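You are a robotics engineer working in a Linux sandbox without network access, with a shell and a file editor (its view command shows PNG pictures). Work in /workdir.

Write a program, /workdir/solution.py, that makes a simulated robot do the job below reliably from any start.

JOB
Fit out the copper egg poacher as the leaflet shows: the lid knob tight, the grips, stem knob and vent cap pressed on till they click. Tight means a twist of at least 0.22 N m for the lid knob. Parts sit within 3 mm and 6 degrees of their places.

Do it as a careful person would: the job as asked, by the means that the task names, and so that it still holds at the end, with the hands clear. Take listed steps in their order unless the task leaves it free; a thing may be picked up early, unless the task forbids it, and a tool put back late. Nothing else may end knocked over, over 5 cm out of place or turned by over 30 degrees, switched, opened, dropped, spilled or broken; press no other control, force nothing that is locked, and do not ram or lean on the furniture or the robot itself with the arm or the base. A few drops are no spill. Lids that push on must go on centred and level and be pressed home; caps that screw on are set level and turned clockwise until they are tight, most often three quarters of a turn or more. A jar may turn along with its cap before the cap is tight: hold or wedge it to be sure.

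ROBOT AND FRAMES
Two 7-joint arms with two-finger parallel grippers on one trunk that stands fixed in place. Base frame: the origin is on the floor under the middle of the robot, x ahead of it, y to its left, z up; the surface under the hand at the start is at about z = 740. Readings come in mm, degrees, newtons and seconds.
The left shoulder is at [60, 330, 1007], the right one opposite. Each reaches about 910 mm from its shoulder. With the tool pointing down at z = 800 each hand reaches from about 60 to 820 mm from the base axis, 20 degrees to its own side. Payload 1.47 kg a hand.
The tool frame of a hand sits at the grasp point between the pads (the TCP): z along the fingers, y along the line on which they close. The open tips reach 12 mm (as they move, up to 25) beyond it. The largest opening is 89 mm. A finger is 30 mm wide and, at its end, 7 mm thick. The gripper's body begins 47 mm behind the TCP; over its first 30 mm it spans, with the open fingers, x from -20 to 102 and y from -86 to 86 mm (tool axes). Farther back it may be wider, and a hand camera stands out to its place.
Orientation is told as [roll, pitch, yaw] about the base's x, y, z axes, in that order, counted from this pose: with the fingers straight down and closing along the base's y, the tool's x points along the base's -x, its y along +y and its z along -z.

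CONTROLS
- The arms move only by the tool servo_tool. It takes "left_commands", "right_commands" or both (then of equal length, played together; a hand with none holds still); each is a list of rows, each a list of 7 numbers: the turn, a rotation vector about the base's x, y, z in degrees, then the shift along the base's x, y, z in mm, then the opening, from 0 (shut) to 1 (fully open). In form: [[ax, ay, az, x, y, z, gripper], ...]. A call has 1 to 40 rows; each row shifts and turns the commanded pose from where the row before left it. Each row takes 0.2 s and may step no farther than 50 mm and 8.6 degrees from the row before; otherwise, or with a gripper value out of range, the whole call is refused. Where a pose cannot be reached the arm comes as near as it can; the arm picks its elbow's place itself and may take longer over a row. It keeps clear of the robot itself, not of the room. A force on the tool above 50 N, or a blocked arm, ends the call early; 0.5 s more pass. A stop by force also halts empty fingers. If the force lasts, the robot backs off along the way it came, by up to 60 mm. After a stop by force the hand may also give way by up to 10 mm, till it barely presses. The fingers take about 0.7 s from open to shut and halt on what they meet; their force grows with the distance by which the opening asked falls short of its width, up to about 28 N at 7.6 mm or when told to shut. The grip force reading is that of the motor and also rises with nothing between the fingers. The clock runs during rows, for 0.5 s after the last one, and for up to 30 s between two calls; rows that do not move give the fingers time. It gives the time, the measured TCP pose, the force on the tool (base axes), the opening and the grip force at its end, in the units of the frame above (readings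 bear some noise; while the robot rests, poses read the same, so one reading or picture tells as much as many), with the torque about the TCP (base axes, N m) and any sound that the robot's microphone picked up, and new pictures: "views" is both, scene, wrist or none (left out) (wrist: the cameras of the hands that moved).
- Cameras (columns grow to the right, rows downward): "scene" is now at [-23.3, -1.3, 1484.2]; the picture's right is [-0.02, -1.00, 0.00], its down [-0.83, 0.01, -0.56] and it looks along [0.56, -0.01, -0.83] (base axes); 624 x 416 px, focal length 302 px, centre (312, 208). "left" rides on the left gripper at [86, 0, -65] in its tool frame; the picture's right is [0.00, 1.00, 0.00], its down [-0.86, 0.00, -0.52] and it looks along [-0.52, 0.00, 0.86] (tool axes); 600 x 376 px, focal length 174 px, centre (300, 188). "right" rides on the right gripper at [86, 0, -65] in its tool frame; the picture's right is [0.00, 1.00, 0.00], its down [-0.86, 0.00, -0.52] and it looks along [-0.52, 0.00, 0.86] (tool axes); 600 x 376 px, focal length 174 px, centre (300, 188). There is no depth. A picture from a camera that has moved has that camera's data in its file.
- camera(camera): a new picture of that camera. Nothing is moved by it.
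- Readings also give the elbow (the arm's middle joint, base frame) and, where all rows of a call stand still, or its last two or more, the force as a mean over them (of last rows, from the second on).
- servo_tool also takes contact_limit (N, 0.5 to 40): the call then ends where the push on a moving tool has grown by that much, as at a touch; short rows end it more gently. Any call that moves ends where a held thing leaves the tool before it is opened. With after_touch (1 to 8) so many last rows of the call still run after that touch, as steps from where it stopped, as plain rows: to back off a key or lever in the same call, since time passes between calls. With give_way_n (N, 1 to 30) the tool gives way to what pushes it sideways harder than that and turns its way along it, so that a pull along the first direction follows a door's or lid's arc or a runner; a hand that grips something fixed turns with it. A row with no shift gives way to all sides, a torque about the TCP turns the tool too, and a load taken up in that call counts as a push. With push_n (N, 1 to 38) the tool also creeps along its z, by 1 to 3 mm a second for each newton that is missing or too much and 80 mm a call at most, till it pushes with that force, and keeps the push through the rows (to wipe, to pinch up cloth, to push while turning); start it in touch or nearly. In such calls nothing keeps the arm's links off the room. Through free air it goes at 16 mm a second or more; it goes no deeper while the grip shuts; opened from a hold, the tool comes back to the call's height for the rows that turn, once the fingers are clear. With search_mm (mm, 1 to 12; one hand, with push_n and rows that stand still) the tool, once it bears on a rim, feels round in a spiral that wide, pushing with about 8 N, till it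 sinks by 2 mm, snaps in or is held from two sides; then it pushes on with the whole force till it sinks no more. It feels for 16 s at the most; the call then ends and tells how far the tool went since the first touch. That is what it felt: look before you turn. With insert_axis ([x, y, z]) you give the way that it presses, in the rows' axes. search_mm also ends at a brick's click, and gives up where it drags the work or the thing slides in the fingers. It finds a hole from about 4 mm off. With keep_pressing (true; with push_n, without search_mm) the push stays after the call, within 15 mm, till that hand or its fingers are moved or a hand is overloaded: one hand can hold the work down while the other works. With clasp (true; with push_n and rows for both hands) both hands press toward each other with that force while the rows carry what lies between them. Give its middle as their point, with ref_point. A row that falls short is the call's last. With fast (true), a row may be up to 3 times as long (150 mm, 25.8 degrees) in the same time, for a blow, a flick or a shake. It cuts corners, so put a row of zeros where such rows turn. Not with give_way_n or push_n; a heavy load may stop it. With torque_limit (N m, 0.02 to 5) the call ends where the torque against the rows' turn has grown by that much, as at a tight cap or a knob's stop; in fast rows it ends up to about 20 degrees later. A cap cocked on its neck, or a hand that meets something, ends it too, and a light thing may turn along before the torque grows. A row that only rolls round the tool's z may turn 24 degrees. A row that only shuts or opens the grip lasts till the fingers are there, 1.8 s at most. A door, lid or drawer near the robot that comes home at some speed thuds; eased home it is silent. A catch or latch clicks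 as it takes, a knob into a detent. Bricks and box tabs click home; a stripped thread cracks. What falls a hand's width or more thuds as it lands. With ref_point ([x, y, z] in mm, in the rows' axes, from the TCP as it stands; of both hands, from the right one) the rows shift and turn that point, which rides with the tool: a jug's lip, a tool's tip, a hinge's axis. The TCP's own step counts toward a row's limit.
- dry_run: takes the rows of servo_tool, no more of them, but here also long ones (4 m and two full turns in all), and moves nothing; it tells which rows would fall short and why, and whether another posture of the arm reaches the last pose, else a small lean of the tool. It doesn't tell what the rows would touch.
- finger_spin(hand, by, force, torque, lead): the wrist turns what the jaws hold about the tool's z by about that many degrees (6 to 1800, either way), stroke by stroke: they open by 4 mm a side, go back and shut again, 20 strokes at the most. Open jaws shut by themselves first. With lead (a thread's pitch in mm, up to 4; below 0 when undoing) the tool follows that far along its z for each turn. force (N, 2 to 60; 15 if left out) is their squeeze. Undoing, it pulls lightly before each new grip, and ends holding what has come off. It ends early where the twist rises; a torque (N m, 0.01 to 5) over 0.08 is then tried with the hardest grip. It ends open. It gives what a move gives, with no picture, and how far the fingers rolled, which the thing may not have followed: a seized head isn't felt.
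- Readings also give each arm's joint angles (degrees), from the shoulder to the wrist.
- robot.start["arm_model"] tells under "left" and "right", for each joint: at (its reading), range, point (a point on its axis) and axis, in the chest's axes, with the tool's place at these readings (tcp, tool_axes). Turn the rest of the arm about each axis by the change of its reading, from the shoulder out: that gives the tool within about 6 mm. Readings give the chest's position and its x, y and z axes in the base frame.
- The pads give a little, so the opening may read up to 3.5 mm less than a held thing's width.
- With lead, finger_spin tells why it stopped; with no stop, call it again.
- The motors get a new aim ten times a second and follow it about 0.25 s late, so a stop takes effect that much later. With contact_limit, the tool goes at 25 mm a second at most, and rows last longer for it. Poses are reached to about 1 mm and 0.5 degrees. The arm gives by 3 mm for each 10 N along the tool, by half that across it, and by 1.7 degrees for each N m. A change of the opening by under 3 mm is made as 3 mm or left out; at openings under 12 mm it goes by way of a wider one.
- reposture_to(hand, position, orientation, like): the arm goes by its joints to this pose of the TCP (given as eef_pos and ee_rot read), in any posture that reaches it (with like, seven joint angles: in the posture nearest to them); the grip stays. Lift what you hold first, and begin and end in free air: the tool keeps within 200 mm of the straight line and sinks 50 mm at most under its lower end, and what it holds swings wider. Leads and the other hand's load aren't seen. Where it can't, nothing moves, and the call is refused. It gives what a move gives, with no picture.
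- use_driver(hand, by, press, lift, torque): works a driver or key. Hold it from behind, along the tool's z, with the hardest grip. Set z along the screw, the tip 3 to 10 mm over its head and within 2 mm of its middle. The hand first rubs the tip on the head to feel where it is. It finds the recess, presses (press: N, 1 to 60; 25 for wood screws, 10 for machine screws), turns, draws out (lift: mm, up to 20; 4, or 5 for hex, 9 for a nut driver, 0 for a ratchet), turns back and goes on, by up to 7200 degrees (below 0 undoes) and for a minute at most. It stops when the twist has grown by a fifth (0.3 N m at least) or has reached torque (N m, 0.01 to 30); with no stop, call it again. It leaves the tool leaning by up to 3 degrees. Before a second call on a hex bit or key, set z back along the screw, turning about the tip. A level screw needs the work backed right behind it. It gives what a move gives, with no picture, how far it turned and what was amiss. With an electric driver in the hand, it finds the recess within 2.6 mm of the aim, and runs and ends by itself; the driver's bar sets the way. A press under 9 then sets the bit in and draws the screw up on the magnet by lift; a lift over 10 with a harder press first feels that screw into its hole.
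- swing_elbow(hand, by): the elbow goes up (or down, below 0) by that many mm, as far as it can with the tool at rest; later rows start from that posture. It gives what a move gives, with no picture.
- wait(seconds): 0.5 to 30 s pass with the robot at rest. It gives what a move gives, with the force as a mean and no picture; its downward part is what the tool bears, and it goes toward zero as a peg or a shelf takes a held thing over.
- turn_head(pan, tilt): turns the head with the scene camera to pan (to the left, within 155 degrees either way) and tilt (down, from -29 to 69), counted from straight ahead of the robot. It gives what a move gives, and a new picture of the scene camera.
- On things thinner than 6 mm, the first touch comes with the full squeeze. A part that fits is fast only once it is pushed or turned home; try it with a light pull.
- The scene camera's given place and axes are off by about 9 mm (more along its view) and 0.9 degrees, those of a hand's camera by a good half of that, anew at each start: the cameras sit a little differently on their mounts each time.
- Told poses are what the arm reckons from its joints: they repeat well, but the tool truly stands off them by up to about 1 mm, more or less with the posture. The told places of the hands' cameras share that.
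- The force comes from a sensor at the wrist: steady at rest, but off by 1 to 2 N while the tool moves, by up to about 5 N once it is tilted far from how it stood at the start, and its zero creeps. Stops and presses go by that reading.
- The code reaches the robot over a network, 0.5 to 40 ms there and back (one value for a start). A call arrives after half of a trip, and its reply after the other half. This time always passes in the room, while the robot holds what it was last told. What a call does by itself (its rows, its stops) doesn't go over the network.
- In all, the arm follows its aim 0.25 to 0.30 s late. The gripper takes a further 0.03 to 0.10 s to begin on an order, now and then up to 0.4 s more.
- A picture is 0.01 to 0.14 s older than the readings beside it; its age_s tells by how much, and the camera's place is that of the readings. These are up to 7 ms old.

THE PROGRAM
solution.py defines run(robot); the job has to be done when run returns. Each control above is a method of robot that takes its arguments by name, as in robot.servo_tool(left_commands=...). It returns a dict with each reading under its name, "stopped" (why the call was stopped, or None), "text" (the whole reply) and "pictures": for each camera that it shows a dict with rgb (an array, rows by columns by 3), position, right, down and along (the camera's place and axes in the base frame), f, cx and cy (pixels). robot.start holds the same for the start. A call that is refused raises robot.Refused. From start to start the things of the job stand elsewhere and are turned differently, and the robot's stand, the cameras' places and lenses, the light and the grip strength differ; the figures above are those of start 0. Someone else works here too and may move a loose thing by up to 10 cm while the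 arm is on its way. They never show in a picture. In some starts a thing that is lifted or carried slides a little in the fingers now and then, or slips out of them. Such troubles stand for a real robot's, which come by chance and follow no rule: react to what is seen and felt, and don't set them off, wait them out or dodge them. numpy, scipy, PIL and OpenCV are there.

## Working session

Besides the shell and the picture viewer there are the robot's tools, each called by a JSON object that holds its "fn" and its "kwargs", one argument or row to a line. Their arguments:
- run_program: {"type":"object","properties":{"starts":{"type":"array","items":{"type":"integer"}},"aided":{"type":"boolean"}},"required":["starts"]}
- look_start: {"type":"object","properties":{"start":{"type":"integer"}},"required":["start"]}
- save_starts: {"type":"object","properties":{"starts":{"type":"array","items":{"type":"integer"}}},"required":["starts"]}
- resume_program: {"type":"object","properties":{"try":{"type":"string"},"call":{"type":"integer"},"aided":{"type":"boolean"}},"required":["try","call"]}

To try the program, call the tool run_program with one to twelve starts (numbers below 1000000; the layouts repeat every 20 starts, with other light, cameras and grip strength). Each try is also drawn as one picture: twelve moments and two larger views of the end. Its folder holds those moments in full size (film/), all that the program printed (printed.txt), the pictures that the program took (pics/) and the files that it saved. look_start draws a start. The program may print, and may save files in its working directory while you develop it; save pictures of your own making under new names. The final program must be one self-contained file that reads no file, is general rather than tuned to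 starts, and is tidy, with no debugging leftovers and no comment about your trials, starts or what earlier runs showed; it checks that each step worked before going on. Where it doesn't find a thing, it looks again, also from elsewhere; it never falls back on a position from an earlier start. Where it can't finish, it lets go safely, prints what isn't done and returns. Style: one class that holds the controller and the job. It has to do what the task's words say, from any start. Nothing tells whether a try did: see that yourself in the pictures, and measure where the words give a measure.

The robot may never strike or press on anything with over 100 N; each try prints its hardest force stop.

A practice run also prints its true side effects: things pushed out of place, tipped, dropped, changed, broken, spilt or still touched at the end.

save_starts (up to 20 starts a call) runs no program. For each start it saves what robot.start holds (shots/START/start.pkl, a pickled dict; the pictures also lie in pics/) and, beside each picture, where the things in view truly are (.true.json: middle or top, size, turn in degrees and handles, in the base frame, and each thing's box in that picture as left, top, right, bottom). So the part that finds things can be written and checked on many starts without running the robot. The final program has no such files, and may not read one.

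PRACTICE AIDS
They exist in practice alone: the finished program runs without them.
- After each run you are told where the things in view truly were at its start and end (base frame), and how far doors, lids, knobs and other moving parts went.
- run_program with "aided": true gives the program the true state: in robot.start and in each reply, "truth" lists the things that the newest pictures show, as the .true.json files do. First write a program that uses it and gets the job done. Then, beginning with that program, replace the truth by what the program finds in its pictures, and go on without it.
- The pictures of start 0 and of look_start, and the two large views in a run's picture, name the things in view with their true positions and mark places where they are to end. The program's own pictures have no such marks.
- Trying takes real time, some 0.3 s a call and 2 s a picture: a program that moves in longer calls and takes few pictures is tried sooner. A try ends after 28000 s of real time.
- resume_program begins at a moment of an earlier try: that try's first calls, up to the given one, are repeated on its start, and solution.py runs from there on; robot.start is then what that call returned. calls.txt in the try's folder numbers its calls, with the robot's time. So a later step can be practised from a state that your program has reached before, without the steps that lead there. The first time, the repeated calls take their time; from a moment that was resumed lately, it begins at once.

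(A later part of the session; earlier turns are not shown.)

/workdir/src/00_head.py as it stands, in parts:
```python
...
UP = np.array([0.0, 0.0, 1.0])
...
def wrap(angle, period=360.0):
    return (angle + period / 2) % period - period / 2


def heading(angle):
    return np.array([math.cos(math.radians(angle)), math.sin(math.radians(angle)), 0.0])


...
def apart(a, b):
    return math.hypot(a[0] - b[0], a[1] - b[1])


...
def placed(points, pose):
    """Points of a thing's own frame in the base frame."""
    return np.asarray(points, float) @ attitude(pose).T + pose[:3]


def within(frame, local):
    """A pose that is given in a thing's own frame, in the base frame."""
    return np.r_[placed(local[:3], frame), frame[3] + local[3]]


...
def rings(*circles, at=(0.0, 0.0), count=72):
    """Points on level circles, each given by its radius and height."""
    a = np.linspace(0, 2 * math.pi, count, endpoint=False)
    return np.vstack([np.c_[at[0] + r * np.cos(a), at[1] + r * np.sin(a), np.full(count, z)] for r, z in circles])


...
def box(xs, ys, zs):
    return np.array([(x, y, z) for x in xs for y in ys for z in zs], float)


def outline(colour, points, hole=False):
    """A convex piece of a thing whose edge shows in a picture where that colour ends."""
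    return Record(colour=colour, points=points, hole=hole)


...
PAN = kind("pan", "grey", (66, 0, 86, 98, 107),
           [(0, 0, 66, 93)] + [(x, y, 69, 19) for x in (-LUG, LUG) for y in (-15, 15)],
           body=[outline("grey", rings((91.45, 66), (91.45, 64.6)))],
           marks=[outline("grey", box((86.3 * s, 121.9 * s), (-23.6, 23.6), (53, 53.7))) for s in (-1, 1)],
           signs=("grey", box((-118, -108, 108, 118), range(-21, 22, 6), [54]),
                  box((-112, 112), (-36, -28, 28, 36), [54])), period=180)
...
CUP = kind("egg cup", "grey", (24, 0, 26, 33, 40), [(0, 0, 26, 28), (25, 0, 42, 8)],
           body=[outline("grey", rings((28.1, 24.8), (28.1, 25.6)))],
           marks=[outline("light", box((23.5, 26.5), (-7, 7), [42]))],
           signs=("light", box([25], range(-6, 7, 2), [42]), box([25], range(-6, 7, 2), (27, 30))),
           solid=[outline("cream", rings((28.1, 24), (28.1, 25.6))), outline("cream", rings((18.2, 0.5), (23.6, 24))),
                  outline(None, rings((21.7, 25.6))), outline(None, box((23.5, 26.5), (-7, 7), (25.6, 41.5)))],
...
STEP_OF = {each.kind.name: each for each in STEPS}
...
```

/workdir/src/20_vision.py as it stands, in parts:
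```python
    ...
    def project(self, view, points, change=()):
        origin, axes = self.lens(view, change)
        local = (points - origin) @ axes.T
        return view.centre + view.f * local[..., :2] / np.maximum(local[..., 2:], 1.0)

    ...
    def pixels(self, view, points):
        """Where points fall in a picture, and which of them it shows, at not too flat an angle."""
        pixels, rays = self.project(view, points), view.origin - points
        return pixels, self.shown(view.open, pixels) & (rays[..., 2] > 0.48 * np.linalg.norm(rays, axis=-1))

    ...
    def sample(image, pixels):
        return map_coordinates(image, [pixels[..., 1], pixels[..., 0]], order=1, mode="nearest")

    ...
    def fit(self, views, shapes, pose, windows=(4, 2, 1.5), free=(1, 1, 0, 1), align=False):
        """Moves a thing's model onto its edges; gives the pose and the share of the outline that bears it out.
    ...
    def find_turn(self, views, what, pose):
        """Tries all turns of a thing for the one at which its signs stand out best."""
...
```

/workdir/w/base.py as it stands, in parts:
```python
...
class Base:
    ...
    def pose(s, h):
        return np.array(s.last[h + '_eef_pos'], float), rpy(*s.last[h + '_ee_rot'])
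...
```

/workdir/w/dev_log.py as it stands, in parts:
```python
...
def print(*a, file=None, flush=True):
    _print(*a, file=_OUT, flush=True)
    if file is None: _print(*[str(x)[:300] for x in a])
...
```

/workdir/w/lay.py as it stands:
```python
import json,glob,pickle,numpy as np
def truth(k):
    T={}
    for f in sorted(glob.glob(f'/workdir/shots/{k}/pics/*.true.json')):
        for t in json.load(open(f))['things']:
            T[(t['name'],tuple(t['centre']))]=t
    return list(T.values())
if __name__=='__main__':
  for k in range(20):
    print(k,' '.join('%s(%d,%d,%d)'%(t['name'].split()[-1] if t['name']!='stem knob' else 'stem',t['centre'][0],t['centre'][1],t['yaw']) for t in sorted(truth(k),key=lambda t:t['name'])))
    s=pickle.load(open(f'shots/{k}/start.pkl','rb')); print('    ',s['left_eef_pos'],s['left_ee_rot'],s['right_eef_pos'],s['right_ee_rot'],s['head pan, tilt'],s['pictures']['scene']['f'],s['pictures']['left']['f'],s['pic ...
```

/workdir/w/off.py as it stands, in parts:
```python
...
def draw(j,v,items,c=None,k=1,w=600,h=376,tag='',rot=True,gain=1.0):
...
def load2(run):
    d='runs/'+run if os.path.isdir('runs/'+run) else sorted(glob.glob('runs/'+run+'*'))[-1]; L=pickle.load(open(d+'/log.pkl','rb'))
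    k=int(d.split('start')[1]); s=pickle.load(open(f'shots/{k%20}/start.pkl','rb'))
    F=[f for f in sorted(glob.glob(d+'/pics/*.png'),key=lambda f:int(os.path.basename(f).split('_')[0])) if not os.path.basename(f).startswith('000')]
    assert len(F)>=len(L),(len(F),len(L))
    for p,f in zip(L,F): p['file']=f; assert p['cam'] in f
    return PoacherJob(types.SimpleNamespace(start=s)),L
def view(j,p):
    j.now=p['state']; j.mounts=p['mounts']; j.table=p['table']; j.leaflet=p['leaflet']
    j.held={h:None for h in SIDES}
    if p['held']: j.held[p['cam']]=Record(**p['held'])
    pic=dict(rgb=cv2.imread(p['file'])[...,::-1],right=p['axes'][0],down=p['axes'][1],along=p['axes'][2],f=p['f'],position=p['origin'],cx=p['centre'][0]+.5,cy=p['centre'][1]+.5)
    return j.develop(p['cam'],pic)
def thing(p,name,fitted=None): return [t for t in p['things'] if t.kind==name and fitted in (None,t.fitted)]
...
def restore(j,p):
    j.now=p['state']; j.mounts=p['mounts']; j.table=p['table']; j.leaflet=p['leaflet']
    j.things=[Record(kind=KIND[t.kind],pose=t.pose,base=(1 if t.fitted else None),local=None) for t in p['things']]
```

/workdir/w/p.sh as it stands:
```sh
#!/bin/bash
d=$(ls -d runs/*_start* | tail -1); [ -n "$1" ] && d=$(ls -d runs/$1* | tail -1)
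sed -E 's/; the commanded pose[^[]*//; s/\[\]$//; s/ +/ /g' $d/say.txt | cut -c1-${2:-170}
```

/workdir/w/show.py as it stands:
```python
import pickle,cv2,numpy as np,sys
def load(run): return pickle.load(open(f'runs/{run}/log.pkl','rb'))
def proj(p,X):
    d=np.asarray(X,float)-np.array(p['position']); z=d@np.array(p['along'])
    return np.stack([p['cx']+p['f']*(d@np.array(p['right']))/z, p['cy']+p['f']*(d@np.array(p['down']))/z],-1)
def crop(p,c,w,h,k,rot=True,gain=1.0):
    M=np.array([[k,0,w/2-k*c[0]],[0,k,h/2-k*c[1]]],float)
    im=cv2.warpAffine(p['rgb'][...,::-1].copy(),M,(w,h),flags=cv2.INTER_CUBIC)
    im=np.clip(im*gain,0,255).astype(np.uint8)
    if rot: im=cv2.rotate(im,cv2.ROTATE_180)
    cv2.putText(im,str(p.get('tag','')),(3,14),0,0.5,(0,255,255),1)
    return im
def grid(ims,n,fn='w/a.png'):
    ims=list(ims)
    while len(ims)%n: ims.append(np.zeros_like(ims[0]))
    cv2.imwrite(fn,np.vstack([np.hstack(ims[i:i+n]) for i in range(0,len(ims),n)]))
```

{"fn": "run_program", "kwargs": {
  "starts": [2,9,14,10,5],
  "aided": true
}}

```text
start 2: the program ran to its end; ended at 1698 s after 750 calls; force stops 0; side effects: none; picture: runs/040_start2/film.png
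truly, at the start (base frame, mm): copper pan middle [464.0, 161.0, 773.0], turned -172.0 degrees; cup rack middle [443.0, 402.0, 752.0], turned -43.0 degrees; egg cup middle [273.0, 352.0, 761.0], turned -7.0 degrees; egg cup middle [243.0, 596.0, 761.0], turned -11.0 degrees; egg cup middle [487.0, 574.0, 761.0], turned 124.0 degrees; egg cup middle [259.0, 434.0, 761.0], turned 177.0 degrees; copper lid middle [484.0, -169.0, 762.0], turned -91.0 degrees; brass knob collar middle [305.0, -155.0, 744.0], turned -53.0 degrees; side grip middle [255.0, 171.0, 747.0], turned 115.0 degrees; side grip middle [318.0, -33.0, 747.0], turned 73.0 degrees; stem knob middle [319.0, 549.0, 747.0], turned 62.0 degrees; lid knob middle [289.0, -266.0, 753.0], turned -157.0 degrees; vent cap middle [217.0, -203.0, 747.0], turned -28.0 degrees; leaflet middle [744.0, 179.0, 873.0], turned -96.0 degrees
truly, at the end (base frame, mm): copper pan middle [464.0, 159.0, 773.0], turned -174.0 degrees; cup rack middle [465.0, 160.0, 794.0], turned -83.0 degrees; egg cup middle [503.0, 130.0, 782.0], turned -39.0 degrees; egg cup middle [435.0, 122.0, 782.0], turned -128.0 degrees; egg cup middle [495.0, 199.0, 782.0], turned 51.0 degrees; egg cup middle [427.0, 190.0, 782.0], turned 142.0 degrees; copper lid middle [484.0, -169.0, 762.0], turned -91.0 degrees; brass knob collar middle [305.0, -155.0, 744.0], turned -53.0 degrees; side grip middle [576.0, 171.0, 802.0], turned 6.0 degrees; side grip middle [353.0, 148.0, 802.0], turned -173.0 degrees; stem knob middle [465.0, 160.0, 805.0], turned 8.0 degrees; lid knob middle [289.0, -266.0, 753.0], turned -157.0 degrees; vent cap middle [217.0, -203.0, 747.0], turned -28.0 degrees; stitched buffing mop middle [380.0, -640.0, 1111.0],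 turned -150.0 degrees
the egg cup is astray and is fitted again
the egg cup is astray and is fitted again
the egg cup is astray and is fitted again
setback: the left hand missed the egg cup
the egg cup is astray and is fitted again
the egg cup is astray and is fitted again
the egg cup is astray and is fitted again
the egg cup is astray and is fitted again
not fitted: 1 x egg cup, 1 x lid, 1 x collar, 1 x lid knob, 1 x vent cap
cpu 297

start 9: the program ran to its end; ended at 1169 s after 507 calls; force stops 0; side effects: none; picture: runs/040_start9/film.png
truly, at the start (base frame, mm): copper pan middle [720.0, 99.0, 773.0], turned 178.0 degrees; cup rack middle [710.0, 318.0, 752.0], turned -79.0 degrees; egg cup middle [501.0, 421.0, 761.0], turned 89.0 degrees; egg cup middle [524.0, 275.0, 761.0], turned 87.0 degrees; egg cup middle [501.0, 516.0, 761.0], turned -22.0 degrees; egg cup middle [519.0, 155.0, 761.0], turned 56.0 degrees; copper lid middle [715.0, -225.0, 762.0], turned 70.0 degrees; brass knob collar middle [476.0, -153.0, 744.0], turned 2.0 degrees; side grip middle [522.0, 73.0, 747.0], turned 85.0 degrees; side grip middle [509.0, -98.0, 747.0], turned 98.0 degrees; stem knob middle [740.0, 460.0, 747.0], turned -4.0 degrees; lid knob middle [550.0, -424.0, 753.0], turned -51.0 degrees; vent cap middle [565.0, -349.0, 747.0], turned -27.0 degrees
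truly, at the end (base frame, mm): copper pan middle [612.0, 21.0, 773.0], turned -87.0 degrees; cup rack middle [612.0, 19.0, 794.0], turned -87.0 degrees; egg cup middle [645.0, 55.0, 782.0], turned 48.0 degrees; egg cup middle [576.0, 51.0, 782.0], turned 139.0 degrees; egg cup middle [648.0, -13.0, 782.0], turned -43.0 degrees; egg cup middle [579.0, -17.0, 782.0], turned -133.0 degrees; copper lid middle [614.0, 21.0, 822.0], turned -87.0 degrees; brass knob collar middle [614.0, 21.0, 828.0], turned 85.0 degrees; side grip middle [618.0, -91.0, 802.0], turned 92.0 degrees; side grip middle [606.0, 133.0, 802.0], turned 94.0 degrees; stem knob middle [612.0, 19.0, 805.0], turned -31.0 degrees; lid knob middle [614.0, 21.0, 846.0], turned -33.0 degrees; vent cap middle [616.0, -21.0, 831.0], turned 57.0 degrees; stitched buffing mop middle [630.0, -690.0, 1111.0], turned -150.0 degrees
the egg cup is turned and is fitted again
setback: the vent cap slipped out of the right hand
the poacher is fitted out
cpu 132

start 14: the program ran to its end; ended at 864 s after 372 calls; force stops 0; side effects: none; picture: runs/040_start14/film.png
truly, at the start (base frame, mm): copper pan middle [639.0, 96.0, 773.0], turned -94.0 degrees; cup rack middle [700.0, 374.0, 752.0], turned -73.0 degrees; egg cup middle [446.0, 328.0, 761.0], turned -12.0 degrees; egg cup middle [542.0, 449.0, 761.0], turned -22.0 degrees; egg cup middle [559.0, 620.0, 761.0], turned -46.0 degrees; egg cup middle [534.0, 307.0, 761.0], turned 61.0 degrees; copper lid middle [670.0, -203.0, 762.0], turned 37.0 degrees; brass knob collar middle [495.0, -83.0, 744.0], turned -50.0 degrees; side grip middle [417.0, 112.0, 747.0], turned -174.0 degrees; side grip middle [496.0, 157.0,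 747.0], turned -3.0 degrees; stem knob middle [445.0, 220.0, 747.0], turned -51.0 degrees; lid knob middle [494.0, -163.0, 753.0], turned 66.0 degrees; vent cap middle [585.0, -378.0, 747.0], turned 5.0 degrees
truly, at the end (base frame, mm): copper pan middle [595.0, 56.0, 773.0], turned -99.0 degrees; copper lid middle [597.0, 57.0, 822.0], turned -98.0 degrees; brass knob collar middle [596.0, 57.0, 828.0], turned 45.0 degrees; side grip middle [612.0, 166.0, 802.0], turned -97.0 degrees; side grip middle [578.0, -55.0, 802.0], turned -100.0 degrees; lid knob middle [597.0, 57.0, 846.0], turned 72.0 degrees; vent cap middle [591.0, 15.0, 831.0], turned 57.0 degrees
the poacher is fitted out
cpu 95

start 10: the program ran to its end; ended at 231 s after 97 calls; force stops 0; side effects: none; picture: runs/040_start10/film.png
truly, at the start (base frame, mm): copper pan middle [401.0, 31.0, 773.0], turned -92.0 degrees; cup rack middle [509.0, 451.0, 752.0], turned 82.0 degrees; egg cup middle [243.0, 115.0, 761.0], turned 155.0 degrees; egg cup middle [341.0, 368.0, 761.0], turned 140.0 degrees; egg cup middle [557.0, 283.0, 761.0], turned -78.0 degrees; egg cup middle [322.0, 238.0, 761.0], turned -79.0 degrees; copper lid middle [530.0, -343.0, 762.0], turned -44.0 degrees; brass knob collar middle [464.0, -136.0, 744.0], turned 179.0 degrees; side grip middle [243.0, 342.0, 747.0], turned 64.0 degrees; side grip middle [336.0, -414.0, 747.0], turned -16.0 degrees; stem knob middle [552.0, 134.0, 747.0], turned -172.0 degrees; lid knob middle [236.0, -216.0, 753.0], turned -174.0 degrees; vent cap middle [211.0, -323.0, 747.0], turned -19.0 degrees; leaflet middle [742.0, 26.0, 873.0], turned -92.0 degrees
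truly, at the end (base frame, mm): copper pan middle [401.0, 31.0, 773.0], turned -91.0 degrees; cup rack middle [509.0, 451.0, 752.0], turned 82.0 degrees; egg cup middle [243.0, 115.0, 761.0], turned 155.0 degrees; egg cup middle [341.0, 368.0, 761.0], turned 140.0 degrees; egg cup middle [557.0, 283.0, 761.0], turned -78.0 degrees; egg cup middle [322.0, 238.0, 761.0], turned -79.0 degrees; copper lid middle [530.0, -343.0, 762.0], turned -44.0 degrees; brass knob collar middle [464.0, -136.0, 744.0], turned 179.0 degrees; side grip middle [243.0, 342.0, 747.0], turned 64.0 degrees; side grip middle [399.0, -81.0, 802.0], turned 88.0 degrees; stem knob middle [552.0, 134.0, 747.0], turned -172.0 degrees; lid knob middle [236.0, -216.0, 753.0], turned -174.0 degrees; vent cap middle [211.0, -323.0, 747.0], turned -19.0 degrees; stitched buffing mop middle [580.0, -740.0, 1111.0], turned 170.0 degrees
setback: there is no clear way for the right hand
setback: the right hand can't get a look at [243. 343. 755.]
setback: the right hand can't get a look at [243. 343. 755.]
setback: the right hand can't get a look at [243. 343. 755.]
setback: the right hand can't get a look at [243. 343. 755.]
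setback: the right hand can't get a look at [243. 343. 755.]
setback: the right hand can't get a look at [243. 343. 755.]
setback: the right hand can't get a look at [243. 343. 755.]
not fitted: 1 x side grip, 1 x rack, 1 x stem knob, 4 x egg cup, 1 x lid, 1 x collar, 1 x lid knob, 1 x vent cap
cpu 59

start 5: the program ran to its end; ended at 1479 s after 637 calls; force stops 0; side effects: none; picture: runs/040_start5/film.png
truly, at the start (base frame, mm): copper pan middle [415.0, -70.0, 773.0], turned -90.0 degrees; cup rack middle [498.0, 192.0, 752.0], turned 22.0 degrees; egg cup middle [256.0, -44.0, 761.0], turned -72.0 degrees; egg cup middle [503.0, 381.0, 761.0], turned 89.0 degrees; egg cup middle [290.0, 401.0, 761.0], turned 76.0 degrees; egg cup middle [297.0, 189.0, 761.0], turned -18.0 degrees; copper lid middle [397.0, -391.0, 762.0], turned -4.0 degrees; brass knob collar middle [240.0, -260.0, 744.0], turned 78.0 degrees; side grip middle [574.0, -58.0, 747.0], turned -97.0 degrees; side grip middle [571.0, -195.0, 747.0], turned 43.0 degrees; stem knob middle [333.0, 258.0, 747.0], turned -3.0 degrees; lid knob middle [241.0, -443.0, 753.0], turned 115.0 degrees; vent cap middle [339.0, -267.0, 747.0], turned 177.0 degrees
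truly, at the end (base frame, mm): copper pan middle [417.0, -76.0, 773.0], turned -91.0 degrees; cup rack middle [417.0, -77.0, 794.0], turned -1.0 degrees; egg cup middle [260.0, -146.0, 761.0], turned -136.0 degrees; egg cup middle [384.0, -43.0, 782.0], turned 134.0 degrees; egg cup middle [545.0, 50.0, 761.0], turned 44.0 degrees; egg cup middle [451.0, -113.0, 782.0], turned -46.0 degrees; copper lid middle [397.0, -391.0, 762.0], turned -4.0 degrees; brass knob collar middle [240.0, -260.0, 744.0], turned 78.0 degrees; side grip middle [419.0, 36.0, 802.0], turned -90.0 degrees; side grip middle [415.0, -188.0, 802.0], turned 89.0 degrees; stem knob middle [417.0, -77.0, 805.0], turned -34.0 degrees; lid knob middle [241.0, -443.0, 753.0], turned 115.0 degrees; vent cap middle [339.0, -267.0, 747.0], turned 177.0 degrees
the egg cup is turned and is fitted again
the egg cup is turned and is fitted again
setback: the right hand missed the egg cup
the egg cup is turned and is fitted again
setback: no hand can get hold of the egg cup
the egg cup is turned and is fitted again
not fitted: 4 x egg cup, 1 x lid, 1 x collar, 1 x lid knob, 1 x vent cap
cpu 258
```

```bash
cd /workdir && w/p.sh 040_start10 200 | head -30; grep -hE "sits|OFF" runs/040_*/say.txt | sed -E 's/ +/ /g; s/^ ?[0-9]+ //' | grep -E "egg|lid" | cut -c1-120
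```

```text
 0 #0 == side grip call 0
 60 #15 survey stem(549,133,0) side(242,342,65) pan(400,31,88) egg(241,114,157) egg(556,283,279) egg(339,368,140) rack(508,451,82) egg(322,238,281) collar(463,-137,5) lid(237,-215,7) vent(212,-322,0) 
 60 #15 == side grip call 33 lost side grip
 60 #15 == side grip call 33
 79 #17 poacher [401.33 30.16 740. 88.27] d [ 1.6 -0.69 0. -0.19] 0.81
 98 #19 took side grip right [ 335.82 -413.88 740. 163.95] yaw 164 lean 0 0 off [-0.27 0. 24.2 ] w 56.0
 107 #20 in [0.04 0.32 1.1 ] F [0.1 0.5 0. ] j3 18
 111 #20 pressed [398.8 -81.1 818.2] y-91.5 F[-5.3 -3. 16.1] T0.06 w56.0
 122 #22 poacher [401.33 31.12 740. 88.66] d [-0. 0.96 0. 0.38] 0.67
 122 #22 == side grip call 57
 132 #24 poacher [401.14 32.06 740. 88.88] d [-0.19 0.94 0. 0.23] 0.82
setback: there is no clear way for the right hand
 145 #26 == side grip call 67
 160 #28 poacher [401.21 32.01 740. 88.89] d [ 0.07 -0.05 0. 0.01] 0.81
setback: the right hand can't get a look at [243. 343. 755.]
 160 #28 == side grip call 72
 171 #30 poacher [401.31 32.14 740. 88.91] d [0.11 0.13 0. 0.02] 0.83
setback: the right hand can't get a look at [243. 343. 755.]
 171 #30 == side grip call 76
 182 #32 poacher [400.86 32. 740. 88.76] d [-0.45 -0.14 0. -0.15] 0.82
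setback: the right hand can't get a look at [243. 343. 755.]
 182 #32 == side grip call 80
 193 #34 poacher [401.21 32.03 740. 88.93] d [0.35 0.03 0. 0.17] 0.84
setback: the right hand can't get a look at [243. 343. 755.]
 193 #34 == side grip call 84
 204 #36 poacher [401.07 32.27 740. 88.86] d [-0.14 0.24 0. -0.07] 0.80
setback: the right hand can't get a look at [243. 343. 755.]
 204 #36 == side grip call 88
 215 #38 poacher [401.23 32.2 740. 88.97] d [ 0.16 -0.07 0. 0.11] 0.82
setback: the right hand can't get a look at [243. 343. 755.]
#56 sits egg cup [ 0.9 0.1 0. -0.2] 0.32 0.32 0.32 true [ 0.4 -0.4 0.4 0. ]
#63 sits egg cup [1.3 0.4 0. 1.4] 0.58 0.36 0.58 true [0.4 0.4 0.4 1. ]
#70 sits egg cup [ 0.9 -0.5 0. -0.8] 0.68 0.91 true [-0.4 0.6 0.4 0. ]
#77 sits egg cup [0.6 0. 0. 0.3] 0.43 0.81 true [-0.4 0.4 0.4 -0. ]
#79 sits egg cup [-1. -0.1 0. 2.3] 0.52 0.73 true [-0.6 0.3 0.4 1. ]
#79 sits egg cup [-0.3 0.5 0. -0.8] 0.59 0.52 true [-0.6 -0.4 0.4 0. ]
#79 sits egg cup [ 1.1 1.1 0. -2.5] 0.41 0.92 true [-0.4 0.4 0.4 0. ]
#79 sits egg cup [ 2.5 0.1 0. -2.2] 0.38 0.24 0.38 true [-1.4 0.5 0.4 0. ]
#84 sits lid [1. 0. 0. 2.] 0.68 0.87 true [-1. -0.1 0. 2. ]
#50 sits egg cup [ 0.7 0.7 0. -2.6] 0.34 0.54 true [-0. -0.3 0.4 -2. ]
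#57 sits egg cup [0.9 0.5 0. 0.4] 0.54 0.52 true [-0.4 -1. 0.4 0. ]
#64 sits egg cup [ 0.5 0.2 0. -2.1] 0.59 0.91 true [ 0.3 -0. 0.4 -1. ]
#73 sits egg cup [-0.4 0.4 0. -0.6] 0.37 0.72 true [-0.1 -0.7 0.4 0. ]
#75 sits egg cup [ 0.8 -1.1 0. 1.4] 0.39 0.91 true [ 0.3 -0. 0.4 -1. ]
#75 OFF egg cup [-1.8 -3.5 0. 76.7] 0.10 0.15 0.10 true [-0. -0.3 0.4 -2. ]
#75 sits egg cup [-0.5 0.3 0. 1.1] 0.63 0.60 true [-0.1 -0.7 0.4 0. ]
#75 sits egg cup [ 1.1 1.2 0. -2.6] 0.34 0.55 true [-0.4 -1. 0.4 0. ]
#102 sits egg cup [ 0.7 -0.2 0. -1.2] 0.31 0.46 true [-0.1 -1.3 0.4 0. ]
#104 sits egg cup [ 0.7 -1.1 0. 1.6] 0.41 0.88 true [ 0.3 -0. 0.4 -1. ]
#104 sits egg cup [-0.4 0.4 0. 0.8] 0.67 0.59 true [-0.1 -0.7 0.4 0. ]
#104 sits egg cup [ 1.1 1. 0. -2.1] 0.34 0.29 0.33 true [-0.4 -1. 0.4 0. ]
#104 OFF egg cup [-0.1 0.1 0. -2.7] 0.13 0.50 true [-0.1 -1.3 0.4 0. ]
#131 sits egg cup [ 0.8 0.2 0. -1.8] 0.31 0.46 true [-0.1 -1.3 0.4 -1. ]
#133 sits egg cup [ 0.7 -1.1 0. 1.4] 0.39 0.90 true [ 0.3 -0. 0.4 -1. ]
#133 sits egg cup [-0.5 0.4 0. 0.8] 0.62 0.62 true [-0.1 -0.7 0.4 0. ]
#133 sits egg cup [ 1.1 1.1 0. -2.6] 0.36 0.52 true [-0.4 -1. 0.4 0. ]
#133 OFF egg cup [-0.8 -1.8 0. 2.1] 0.10 0.25 0.10 true [-0.1 -1.3 0.4 -1. ]
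#174 sits egg cup [ 0.7 -0.4 0. 0.2] 0.31 0.63 true [-1.1 -1.2 0.4 1. ]
#176 sits egg cup [ 0.7 -1.2 0. 1.2] 0.40 0.90 true [ 0.3 -0. 0.4 -1. ]
#176 sits egg cup [-0.5 0.4 0. 0.7] 0.63 0.75 true [-0.1 -0.7 0.4 0. ]
#176 sits egg cup [ 1. 1.1 0. -3.1] 0.35 0.50 true [-0.4 -1. 0.4 0. ]
#176 OFF egg cup [ -1.4 -3.4 0. -95.4] 0.07 0.25 0.08 true [-1.1 -1.2 0.4 1. ]
#203 sits egg cup [ 0.9 0.1 0. -1.8] 0.30 0.65 true [-0.1 -1.3 0.4 -1. ]
#205 sits egg cup [ 0.7 -1.3 0. 1.3] 0.43 0.90 true [ 0.3 -0. 0.4 -1. ]
#205 sits egg cup [-0.5 0.4 0. 1.5] 0.62 0.76 true [-0.1 -0.7 0.4 0. ]
#205 sits egg cup [ 1.2 1.2 0. -2.3] 0.35 0.50 true [-0.4 -1. 0.4 0. ]
#205 OFF egg cup [ 0.3 0.4 0. -3.8] 0.08 0.32 0.11 true [-0.1 -1.3 0.4 -1. ]
#232 sits egg cup [ 0.9 -0.4 0. -1. ] 0.29 0.65 true [-0. -0.3 0.4 -1. ]
#234 sits egg cup [ 0.6 -1.2 0. 1.2] 0.41 0.90 true [ 0.4 1. 0.4 -1. ]
#234 sits egg cup [-0.5 0.5 0. 0.8] 0.64 0.68 true [0. 0.3 0.4 0. ]
#234 sits egg cup [ 1.2 1. 0. -2.4] 0.35 0.45 true [-0.3 0. 0.4 0. ]
#234 OFF egg cup [ -1.3 -3.2 0. -105.8] 0.07 0.12 0.07 true [-0. -0.3 0.4 -1. ]
#261 sits egg cup [ 1. -0.5 0. -0.6] 0.30 0.57 true [-0. -0.3 0.4 -1. ]
#263 sits egg cup [ 0.5 -1.3 0. 1.1] 0.41 0.93 true [ 0.4 1. 0.4 -1. ]
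#263 sits egg cup [-0.6 0.5 0. 1.4] 0.64 0.61 true [0. 0.3 0.4 0. ]
#263 sits egg cup [ 1.2 1.3 0. -3.1] 0.35 0.47 true [-0.3 0. 0.4 0. ]
#263 OFF egg cup [-1.2 -4.6 0. 93.1] 0.09 0.12 0.07 true [-0. -0.3 0.4 -1. ]
#52 sits egg cup [ 1.4 -0. 0. -1.8] 0.35 0.48 true [-0.3 0.5 0.4 0. ]
#59 sits egg cup [ 0. -0.4 0. 2. ] 0.49 0.46 true [-0.5 0.7 0.4 1. ]
#66 sits egg cup [-0.6 -0.3 0. -0.9] 0.56 0.65 true [0.5 0.3 0.4 0. ]
#73 sits egg cup [-0.7 0.2 0. 0.8] 0.25 0.76 true [0.3 0.5 0.4 1. ]
#75 sits egg cup [ 0.4 -0.9 0. 0.1] 0.21 0.76 true [-0.3 0.5 0.4 0. ]
#75 sits egg cup [-0. 0.5 0. -2.5] 0.37 0.94 true [0.5 0.3 0.4 0. ]
#75 OFF egg cup [-0.1 -1.4 0. 4.6] 0.29 0.23 0.29 true [-0.5 0.7 0.4 1. ]
#75 sits egg cup [-0.7 -0.3 0. 2.1] 0.50 0.68 true [0.3 0.5 0.4 1. ]
#92 sits egg cup [ 0.8 -0.3 0. 2.8] 0.54 0.48 true [0.5 0.7 0.4 0. ]
#94 OFF egg cup [ -0.2 -0.2 0. -102.6] 0.22 0.11 0.17 true [-0.3 0.5 0.4 0. ]
#94 sits egg cup [-0.1 0.5 0. -2.2] 0.37 0.96 true [0.5 0.3 0.4 0. ]
#94 sits egg cup [-0.7 -0.3 0. 2. ] 0.49 0.65 true [0.3 0.5 0.4 1. ]
#94 sits egg cup [ 0.9 -0.7 0. 3.1] 0.26 0.21 0.26 true [0.5 0.7 0.4 0. ]
#121 sits egg cup [ 0.8 -0.1 0. -0.9] 0.29 0.27 0.29 true [ 0.7 -0.5 0.4 1. ]
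#123 sits egg cup [-0.1 0.5 0. -2.5] 0.37 0.89 true [0.5 0.3 0.4 0. ]
#123 sits egg cup [-0.6 -0.3 0. 1.9] 0.50 0.71 true [0.3 0.5 0.4 1. ]
#123 sits egg cup [ 0.7 -0.6 0. 3.4] 0.31 0.28 0.31 true [0.5 0.7 0.4 0. ]
#123 OFF egg cup [-0.8 0.9 0. 27.1] 0.21 0.13 0.17 true [ 0.7 -0.5 0.4 1. ]
#180 sits egg cup [-0.8 -0.1 0. -0.5] 0.55 0.69 true [0.5 0.3 0.4 0. ]
#187 sits egg cup [-0.5 0.7 0. -0.3] 0.29 0.76 true [0.3 0.5 0.4 0. ]
#194 sits egg cup [1. 0. 0. 2.1] 0.28 0.25 0.27 true [-0.3 0.5 0.4 0. ]
#201 sits egg cup [ 0.7 -0.9 0. 0.9] 0.53 0.60 true [-0.5 -0.3 0.4 0. ]
#203 sits egg cup [-0.3 0.7 0. -1.3] 0.37 0.91 true [0.5 0.3 0.4 0. ]
#203 sits egg cup [-0.5 0.2 0. 1.2] 0.50 0.75 true [0.3 0.5 0.4 0. ]
#203 sits egg cup [ 0.7 -1.3 0. 3.9] 0.31 0.32 0.31 true [-0.5 -0.3 0.4 0. ]
#203 OFF egg cup [-0.2 0.7 0. 24.2] 0.23 0.14 0.20 true [-0.3 0.5 0.4 0. ]
#58 sits egg cup [ 0.8 -0.7 0. -0.2] 0.54 0.48 true [0.2 0.2 0.4 0. ]
#65 sits egg cup [ 1. -0.2 0. -0.3] 0.35 0.42 true [ 0.2 -0.2 0.4 -1. ]
#72 sits egg cup [-0.7 0.7 0. 1.6] 0.40 0.41 true [ 0.9 -0.7 0.4 1. ]
#79 sits egg cup [ 0.5 -0.3 0. -0.2] 0.61 0.98 true [ 0.2 -0.7 0.4 -1. ]
#81 sits egg cup [ 0.3 0.8 0. -3.3] 0.53 0.58 true [ 0.2 -0.7 0.4 -1. ]
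#81 sits egg cup [-0. 0.6 0. 2.9] 0.49 0.84 true [ 0.3 -0.1 0.4 0. ]
#81 OFF egg cup [ 1.3 -0.5 0. -4.2] 0.40 0.00 0.41 true [ 0.8 0.8 0.4 -1. ]
#81 sits egg cup [-0.1 -0.6 0. 2.1] 0.38 0.38 0.38 true [ 0.7 0.2 0.4 -2. ]
#98 sits egg cup [0.3 0.1 0. 1.2] 0.53 0.43 true [0.2 0.2 0.4 0. ]
#100 sits egg cup [ 0.3 0.5 0. -3.4] 0.53 0.67 true [ 0.8 -0.1 0.4 0. ]
#100 sits egg cup [-0. 0.3 0. 2.6] 0.49 0.89 true [ 0.9 -0.7 0.4 1. ]
#100 sits egg cup [-0.2 -0.7 0. 1.5] 0.39 0.40 true [ 0.1 0.8 0.4 -1. ]
#100 sits egg cup [ 0.9 -0.9 0. 2.2] 0.40 0.00 0.40 true [0.2 0.2 0.4 0. ]
#105 sits lid [ 0.3 1. 0. -0.4] 0.73 0.96 true [-0. 1. 0. -1.]
```

```bash
cd /workdir && cat > w/t.py <<'EOF'
exec(open('w/off.py').read())
ims=[]
for run,k in (('040_start2',73),('040_start5',92)):
    j,L=load2(run)
    for i in (k,k+1):
        p=L[i]; v=view(j,p); cups=thing(p,'egg cup',True); pan=thing(p,'pan')[0]
        ims.append(draw(j,v,[(CUP.marks,c.pose) for c in cups],pan.pose[:3]+50*UP,k=2.4,w=640,h=560,tag=run+' %d'%i))
cv2.imwrite('w/a.png',np.vstack([np.hstack(ims[:2]),np.hstack(ims[2:])])[...,::-1])
EOF
python3 w/t.py
```

```text
(no output)
```

View /workdir/w/a.png

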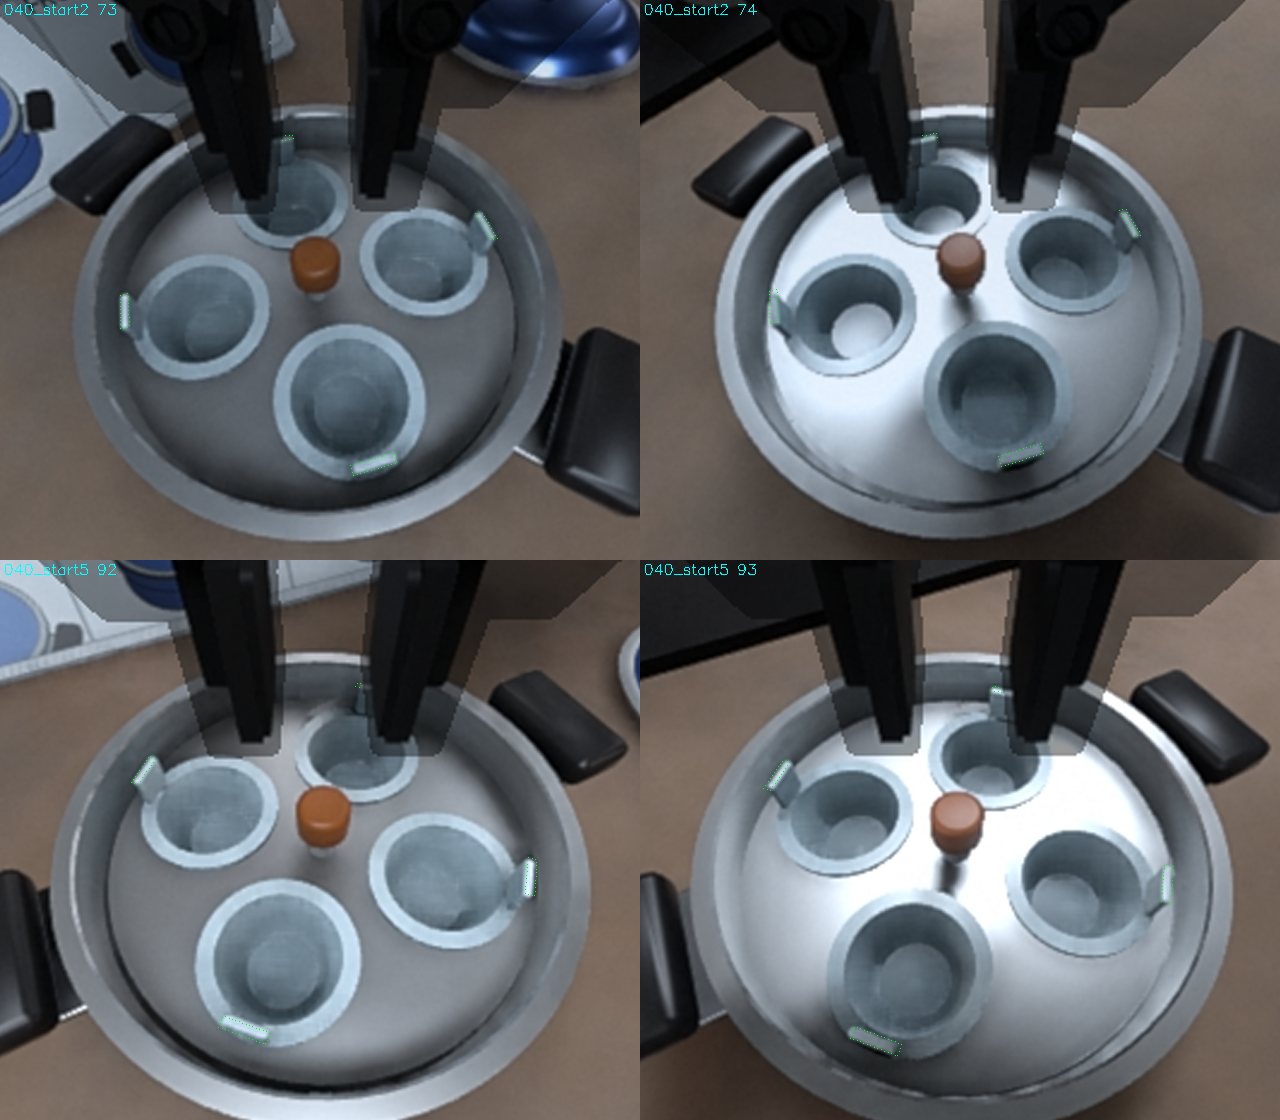

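```bash
cd /workdir && export OMP_NUM_THREADS=1 OPENBLAS_NUM_THREADS=1 && cat > w/t.py <<'EOF'
exec(open('w/off.py').read())
from multiprocessing import Pool
import re
TAB=box((23.5,26.5),(-7,7),(25.6,41.7))
SH=[outline('cream',rings((28.1,25.6))),outline('cream',TAB)]
C2=Record(**{**vars(CUP),'signs':('cream',box([25],(-5.5,-3,3,5.5),(35,38,40.5)),box([25],(-11,-9,9,11),(35,38,40.5)))})
def one(run):
    j,L=load2(run); out=[]
    ks=sorted({int(m[1]) for l in open('runs/'+run+'/say.txt') if (m:=re.search(r'#(\d+) +(sits|OFF) (egg|rack)',l))})
    for k in ks:
        p=L[k-1]; views=[view(j,q) for q in L[k-2:k]]; restore(j,p)
        pan=thing(p,'pan')[0]; rack=thing(p,'rack',True)
        if not rack: continue
        j.fit(views,PAN.body,pan.pose,(3,1.5),align=True)
        cups=thing(p,'egg cup',True)
        for place in STEP_OF['egg cup'].places:
            g=within(rack[0].pose,place); has=any(apart(c.pose,g)<10 for c in cups)
            p1,s1=j.fit(views,SH[:1],g,(3,1.5),(1,1,0,0)); p2=j.find_turn(views,C2,p1); p3,s3=j.fit(views,SH,p2,(2,1.5),(0,0,0,1))
            out.append([has,s1,apart(p1,g),wrap(p2[3]-g[3]),wrap(p3[3]-g[3]),s3])
    return np.array(out)
runs=[os.path.basename(d) for d in sorted(glob.glob('runs/040_*')) if 'start10' not in d]
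with Pool(2) as P_: R=P_.map(one,runs)
for r,a in zip(runs,R):
    h=a[a[:,0]>0]; e=a[a[:,0]==0]
    print(r,len(h),'score',np.percentile(h[:,1],[0,10,50]),'d',h[:,2].max().round(1),'turn',np.percentile(abs(h[:,3]),[50,90,97,100]),'fit',np.percentile(abs(h[:,4]),[50,90,97,100]),'empty',np.percentile(e[:,1],[50,90,100]))
EOF
python3 w/t.py
```

```text
040_start14 20 score [0. 0. 0.] d 2.9 turn [ 27.57 164.25 176.87 177.92] fit [ 27.57 164.25 177.11 178.47] empty [0.   0.   0.03]
040_start2 89 score [0. 0. 0.] d 14.7 turn [ 11.21 154.76 160.66 165.54] fit [ 16.7  154.37 162.6  166.39] empty [0.   0.05 0.12]
040_start5 62 score [0. 0. 0.] d 3.7 turn [  6.97 157.5  170.29 178.44] fit [  7.42 157.58 169.78 176.49] empty [0.   0.   0.11]
040_start9 31 score [0. 0. 0.] d 14.1 turn [  3.15 147.1  160.48 167.95] fit [  3.1  147.1  160.48 167.95] empty [0. 0. 0.]
```

```bash
cd /workdir && export OMP_NUM_THREADS=1 OPENBLAS_NUM_THREADS=1 && cat > w/t2.py <<'EOF'
exec(open('w/off.py').read())
ims=[]
for run,k in (('040_start2',73),('040_start5',92),('040_start9',79),('040_start14',77)):
    j,L=load2(run); [view(j,q) for q in L[:3]]
    for i in (k,k+1):
        p=L[i]; v=view(j,p); cups=thing(p,'egg cup',True); pan=thing(p,'pan')[0]; rack=thing(p,'rack')[0]
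        lg=np.log(cv2.GaussianBlur(v.rgb,(0,0),0.7)+8); tc=j.table_colour[p['cam']]
        red=lg[...,0]-lg[...,1]-tc[0]; blue=lg[...,2]-lg[...,1]-tc[1]
        def st(pts):
            px,seen=j.pixels(v,pts); return '%s %s'%(np.percentile(j.sample(red,px[seen]),[5,50,95]),np.percentile(j.sample(-blue,px[seen]),[5,50,95]))
        print(run,i,'cup',st(np.vstack([placed(rings((25,25.6),count=24),c.pose) for c in cups])),'rack',st(placed(np.vstack([rings((9,2),at=62*heading(a),count=12) for a in (0,90,180,270)]),rack.pose)),'wall',st(placed(rings((86,55)),pan.pose)))
        c=j.project(v,pan.pose[:3]+50*UP).astype(int); a=np.pad(np.clip((-blue-0.1)/0.3*255,0,255).astype(np.uint8),150)[c[1]+40:c[1]+260,c[0]+30:c[0]+270]
        ims.append(cv2.resize(a,None,fx=1.3,fy=1.3)[::-1,::-1])
cv2.imwrite('w/a.png',np.vstack([np.hstack(ims[:4]),np.hstack(ims[4:])]))
EOF
python3 w/t2.py
```

```text
040_start2 73 cup [0.17 0.18 0.19] [0.23 0.24 0.27] rack [0.14 0.14 0.15] [0.16 0.16 0.17] wall [0.13 0.15 0.16] [0.16 0.18 0.22]
040_start2 74 cup [0.13 0.17 0.18] [0.15 0.23 0.25] rack [0.12 0.14 0.15] [0.14 0.17 0.18] wall [0.13 0.15 0.17] [0.16 0.19 0.24]
040_start5 92 cup [0.15 0.17 0.18] [0.2  0.24 0.26] rack [0.14 0.15 0.15] [0.17 0.17 0.18] wall [0.14 0.15 0.17] [0.18 0.19 0.23]
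040_start5 93 cup [0.1  0.17 0.18] [0.13 0.24 0.26] rack [0.1  0.15 0.15] [0.13 0.18 0.18] wall [0.13 0.15 0.17] [0.16 0.19 0.23]
040_start9 79 cup [0.17 0.18 0.19] [0.2  0.23 0.27] rack [0.14 0.15 0.19] [0.16 0.16 0.2 ] wall [0.13 0.14 0.2 ] [0.16 0.17 0.26]
040_start9 80 cup [0.18 0.19 0.2 ] [0.24 0.25 0.28] rack [0.16 0.18 0.21] [0.18 0.22 0.26] wall [0.15 0.18 0.22] [0.18 0.23 0.29]
040_start14 77 cup [0.16 0.17 0.18] [0.2  0.23 0.25] rack [0.14 0.15 0.16] [0.15 0.18 0.21] wall [0.14 0.15 0.17] [0.16 0.21 0.25]
040_start14 78 cup [0.15 0.16 0.17] [0.15 0.22 0.25] rack [0.14 0.14 0.15] [0.15 0.16 0.17] wall [0.13 0.14 0.16] [0.15 0.18 0.23]
```

View /workdir/w/a.png

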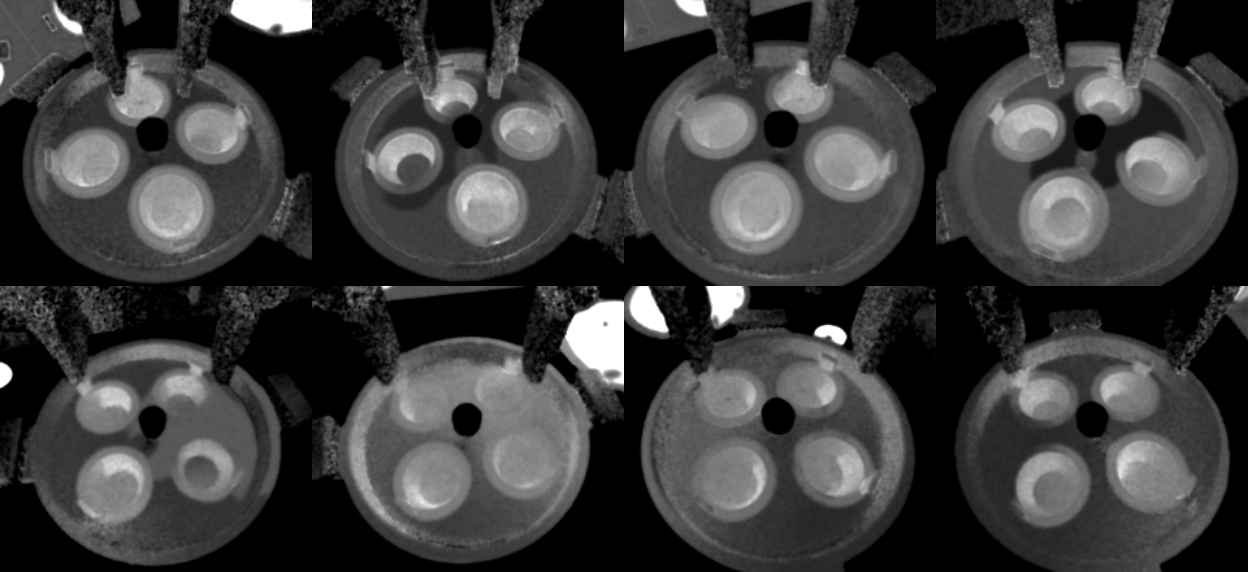

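```bash
cd /workdir && export OMP_NUM_THREADS=1 OPENBLAS_NUM_THREADS=1 && cat > w/t.py <<'EOF'
exec(open('w/off.py').read())
from multiprocessing import Pool
import re
SH=[outline(None,rings((28.1,25.6))),outline(None,rings((21.7,25.6)),hole=True)]
SH[1].hole=True
def tab_turn(self,views,pose,mode):
    # edges of the tab, as segments in its own frame
    yaws=np.arange(0,360,1.5); tot=0
    for v in views:
        light=cv2.GaussianBlur(v.colours['light'],(0,0),0.6); dy,dx=np.gradient(light); g=dx+1j*dy; steps=g**2/(np.abs(g)**2+mode[0]**2)*v.open
        def seg(a,b,n):
            loc=np.linspace(a,b,n+2); P=np.array([placed(loc,pose+[0,0,0,y]) for y in yaws]); px=self.project(v,P); z=px[...,0]+1j*px[...,1]
            d=z[:,-1]-z[:,0]; L=np.abs(d); nrm=(1j*d/(L+1e-6)).conj()
            s=self.sample(steps.real,px[:,1:-1])+1j*self.sample(steps.imag,px[:,1:-1])
            return (s*nrm[:,None]**2).real.mean(1)*L
        e=0
        for s in (-7,7):
            e=e+mode[1]*seg((25,s,28),(25,s,41),6)+mode[2]*seg((23.5,s,41.7),(26.5,s,41.7),2)
        for x in (23.5,26.5): e=e+mode[3]*seg((x,-7,41.7),(x,7,41.7),6)
        e=e+mode[4]*np.mean([seg((25,s,30),(25,s,39),4) for s in (-3,0,3)],0)*-1
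        tot=tot+e
    tot=gaussian_filter1d(tot,1,mode='wrap')
    k=tot.argmax(); far=np.abs(wrap(yaws-yaws[k]))>15
    near=np.abs(wrap(yaws))<=6
    return wrap(yaws[k]),tot[near].max()/tot.max(),tot[np.abs(wrap(yaws))>10].max()/tot.max()
MODES=[(0.03,1,1,1,0),(0.03,1,1,0.5,0),(0.03,1,1,0,0),(0.03,1,1,0.5,1),(0.015,1,1,0.5,1),(0.06,1,1,0.5,1),(0.03,1,2,0.5,2)]
def one(run):
    j,L=load2(run); out=[]
    ks=sorted({int(m[1]) for l in open('runs/'+run+'/say.txt') if (m:=re.search(r'#(\d+) +(sits|OFF) (egg|rack)',l))})[:16]
    for k in ks:
        p=L[k-1]; views=[view(j,q) for q in L[k-2:k]]; restore(j,p)
        pan=thing(p,'pan')[0]; rack=thing(p,'rack',True)
        if not rack: continue
        j.fit(views,PAN.body,pan.pose,(3,1.5),align=True)
        cups=thing(p,'egg cup',True)
        for place in STEP_OF['egg cup'].places:
            g=within(rack[0].pose,place); has=any(apart(c.pose,g)<10 for c in cups)
            p1,s1=j.fit(views,SH,g,(2,1.5),(1,1,0,0))
            out.append([has,s1,apart(p1,g)]+[x for m in MODES for x in (tab_turn(j,views,p1,m) if has else (0,0,0))])
    return np.array(out)
runs=[os.path.basename(d) for d in sorted(glob.glob('runs/040_*')) if 'start10' not in d]
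with Pool(2) as P_: R=P_.map(one,runs)
for r,a in zip(runs,R):
    h=a[a[:,0]>0]; e=a[a[:,0]==0]
    print(r,len(h),'score',np.percentile(h[:,1],[0,10,50]),'d',h[:,2].max().round(1),'empty',np.percentile(e[:,1],[50,90,100]))
h=np.vstack(R); h=h[h[:,0]>0]
for i,m in enumerate(MODES): print(m,np.percentile(abs(h[:,3+3*i]),[50,90,97,100]),np.percentile(h[:,4+3*i],[0,3,10]),np.percentile(h[:,5+3*i],[50,90,97]))
EOF
python3 w/t.py
```

```text
040_start14 20 score [0.55 0.65 0.75] d 1.8 empty [0.24 0.29 0.31]
040_start2 38 score [0.61 0.66 0.75] d 2.1 empty [0.22 0.28 0.32]
040_start5 38 score [0.54 0.63 0.72] d 2.2 empty [0.23 0.3  0.32]
040_start9 31 score [0.6  0.63 0.72] d 2.6 empty [0.25 0.29 0.34]
(0.03, 1, 1, 1, 0) [ 1.5  1.5  3.  30. ] [0.61 1.   1.  ] [0.44 0.63 0.93]
(0.03, 1, 1, 0.5, 0) [0.  1.5 3.  3. ] [1. 1. 1.] [0.37 0.58 0.74]
(0.03, 1, 1, 0, 0) [  0.    1.5   3.  166.5] [0.68 1.   1.  ] [0.32 0.66 0.78]
(0.03, 1, 1, 0.5, 1) [ 0.   1.5  3.  30. ] [0.86 1.   1.  ] [0.38 0.53 0.84]
(0.015, 1, 1, 0.5, 1) [1.5 1.5 3.  3. ] [1. 1. 1.] [0.38 0.59 0.87]
(0.06, 1, 1, 0.5, 1) [ 0.   1.5  3.  31.5] [0.58 1.   1.  ] [0.36 0.51 0.79]
(0.03, 1, 2, 0.5, 2) [ 1.5  2.1  3.  31.5] [0.73 1.   1.  ] [0.38 0.51 0.86]
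```

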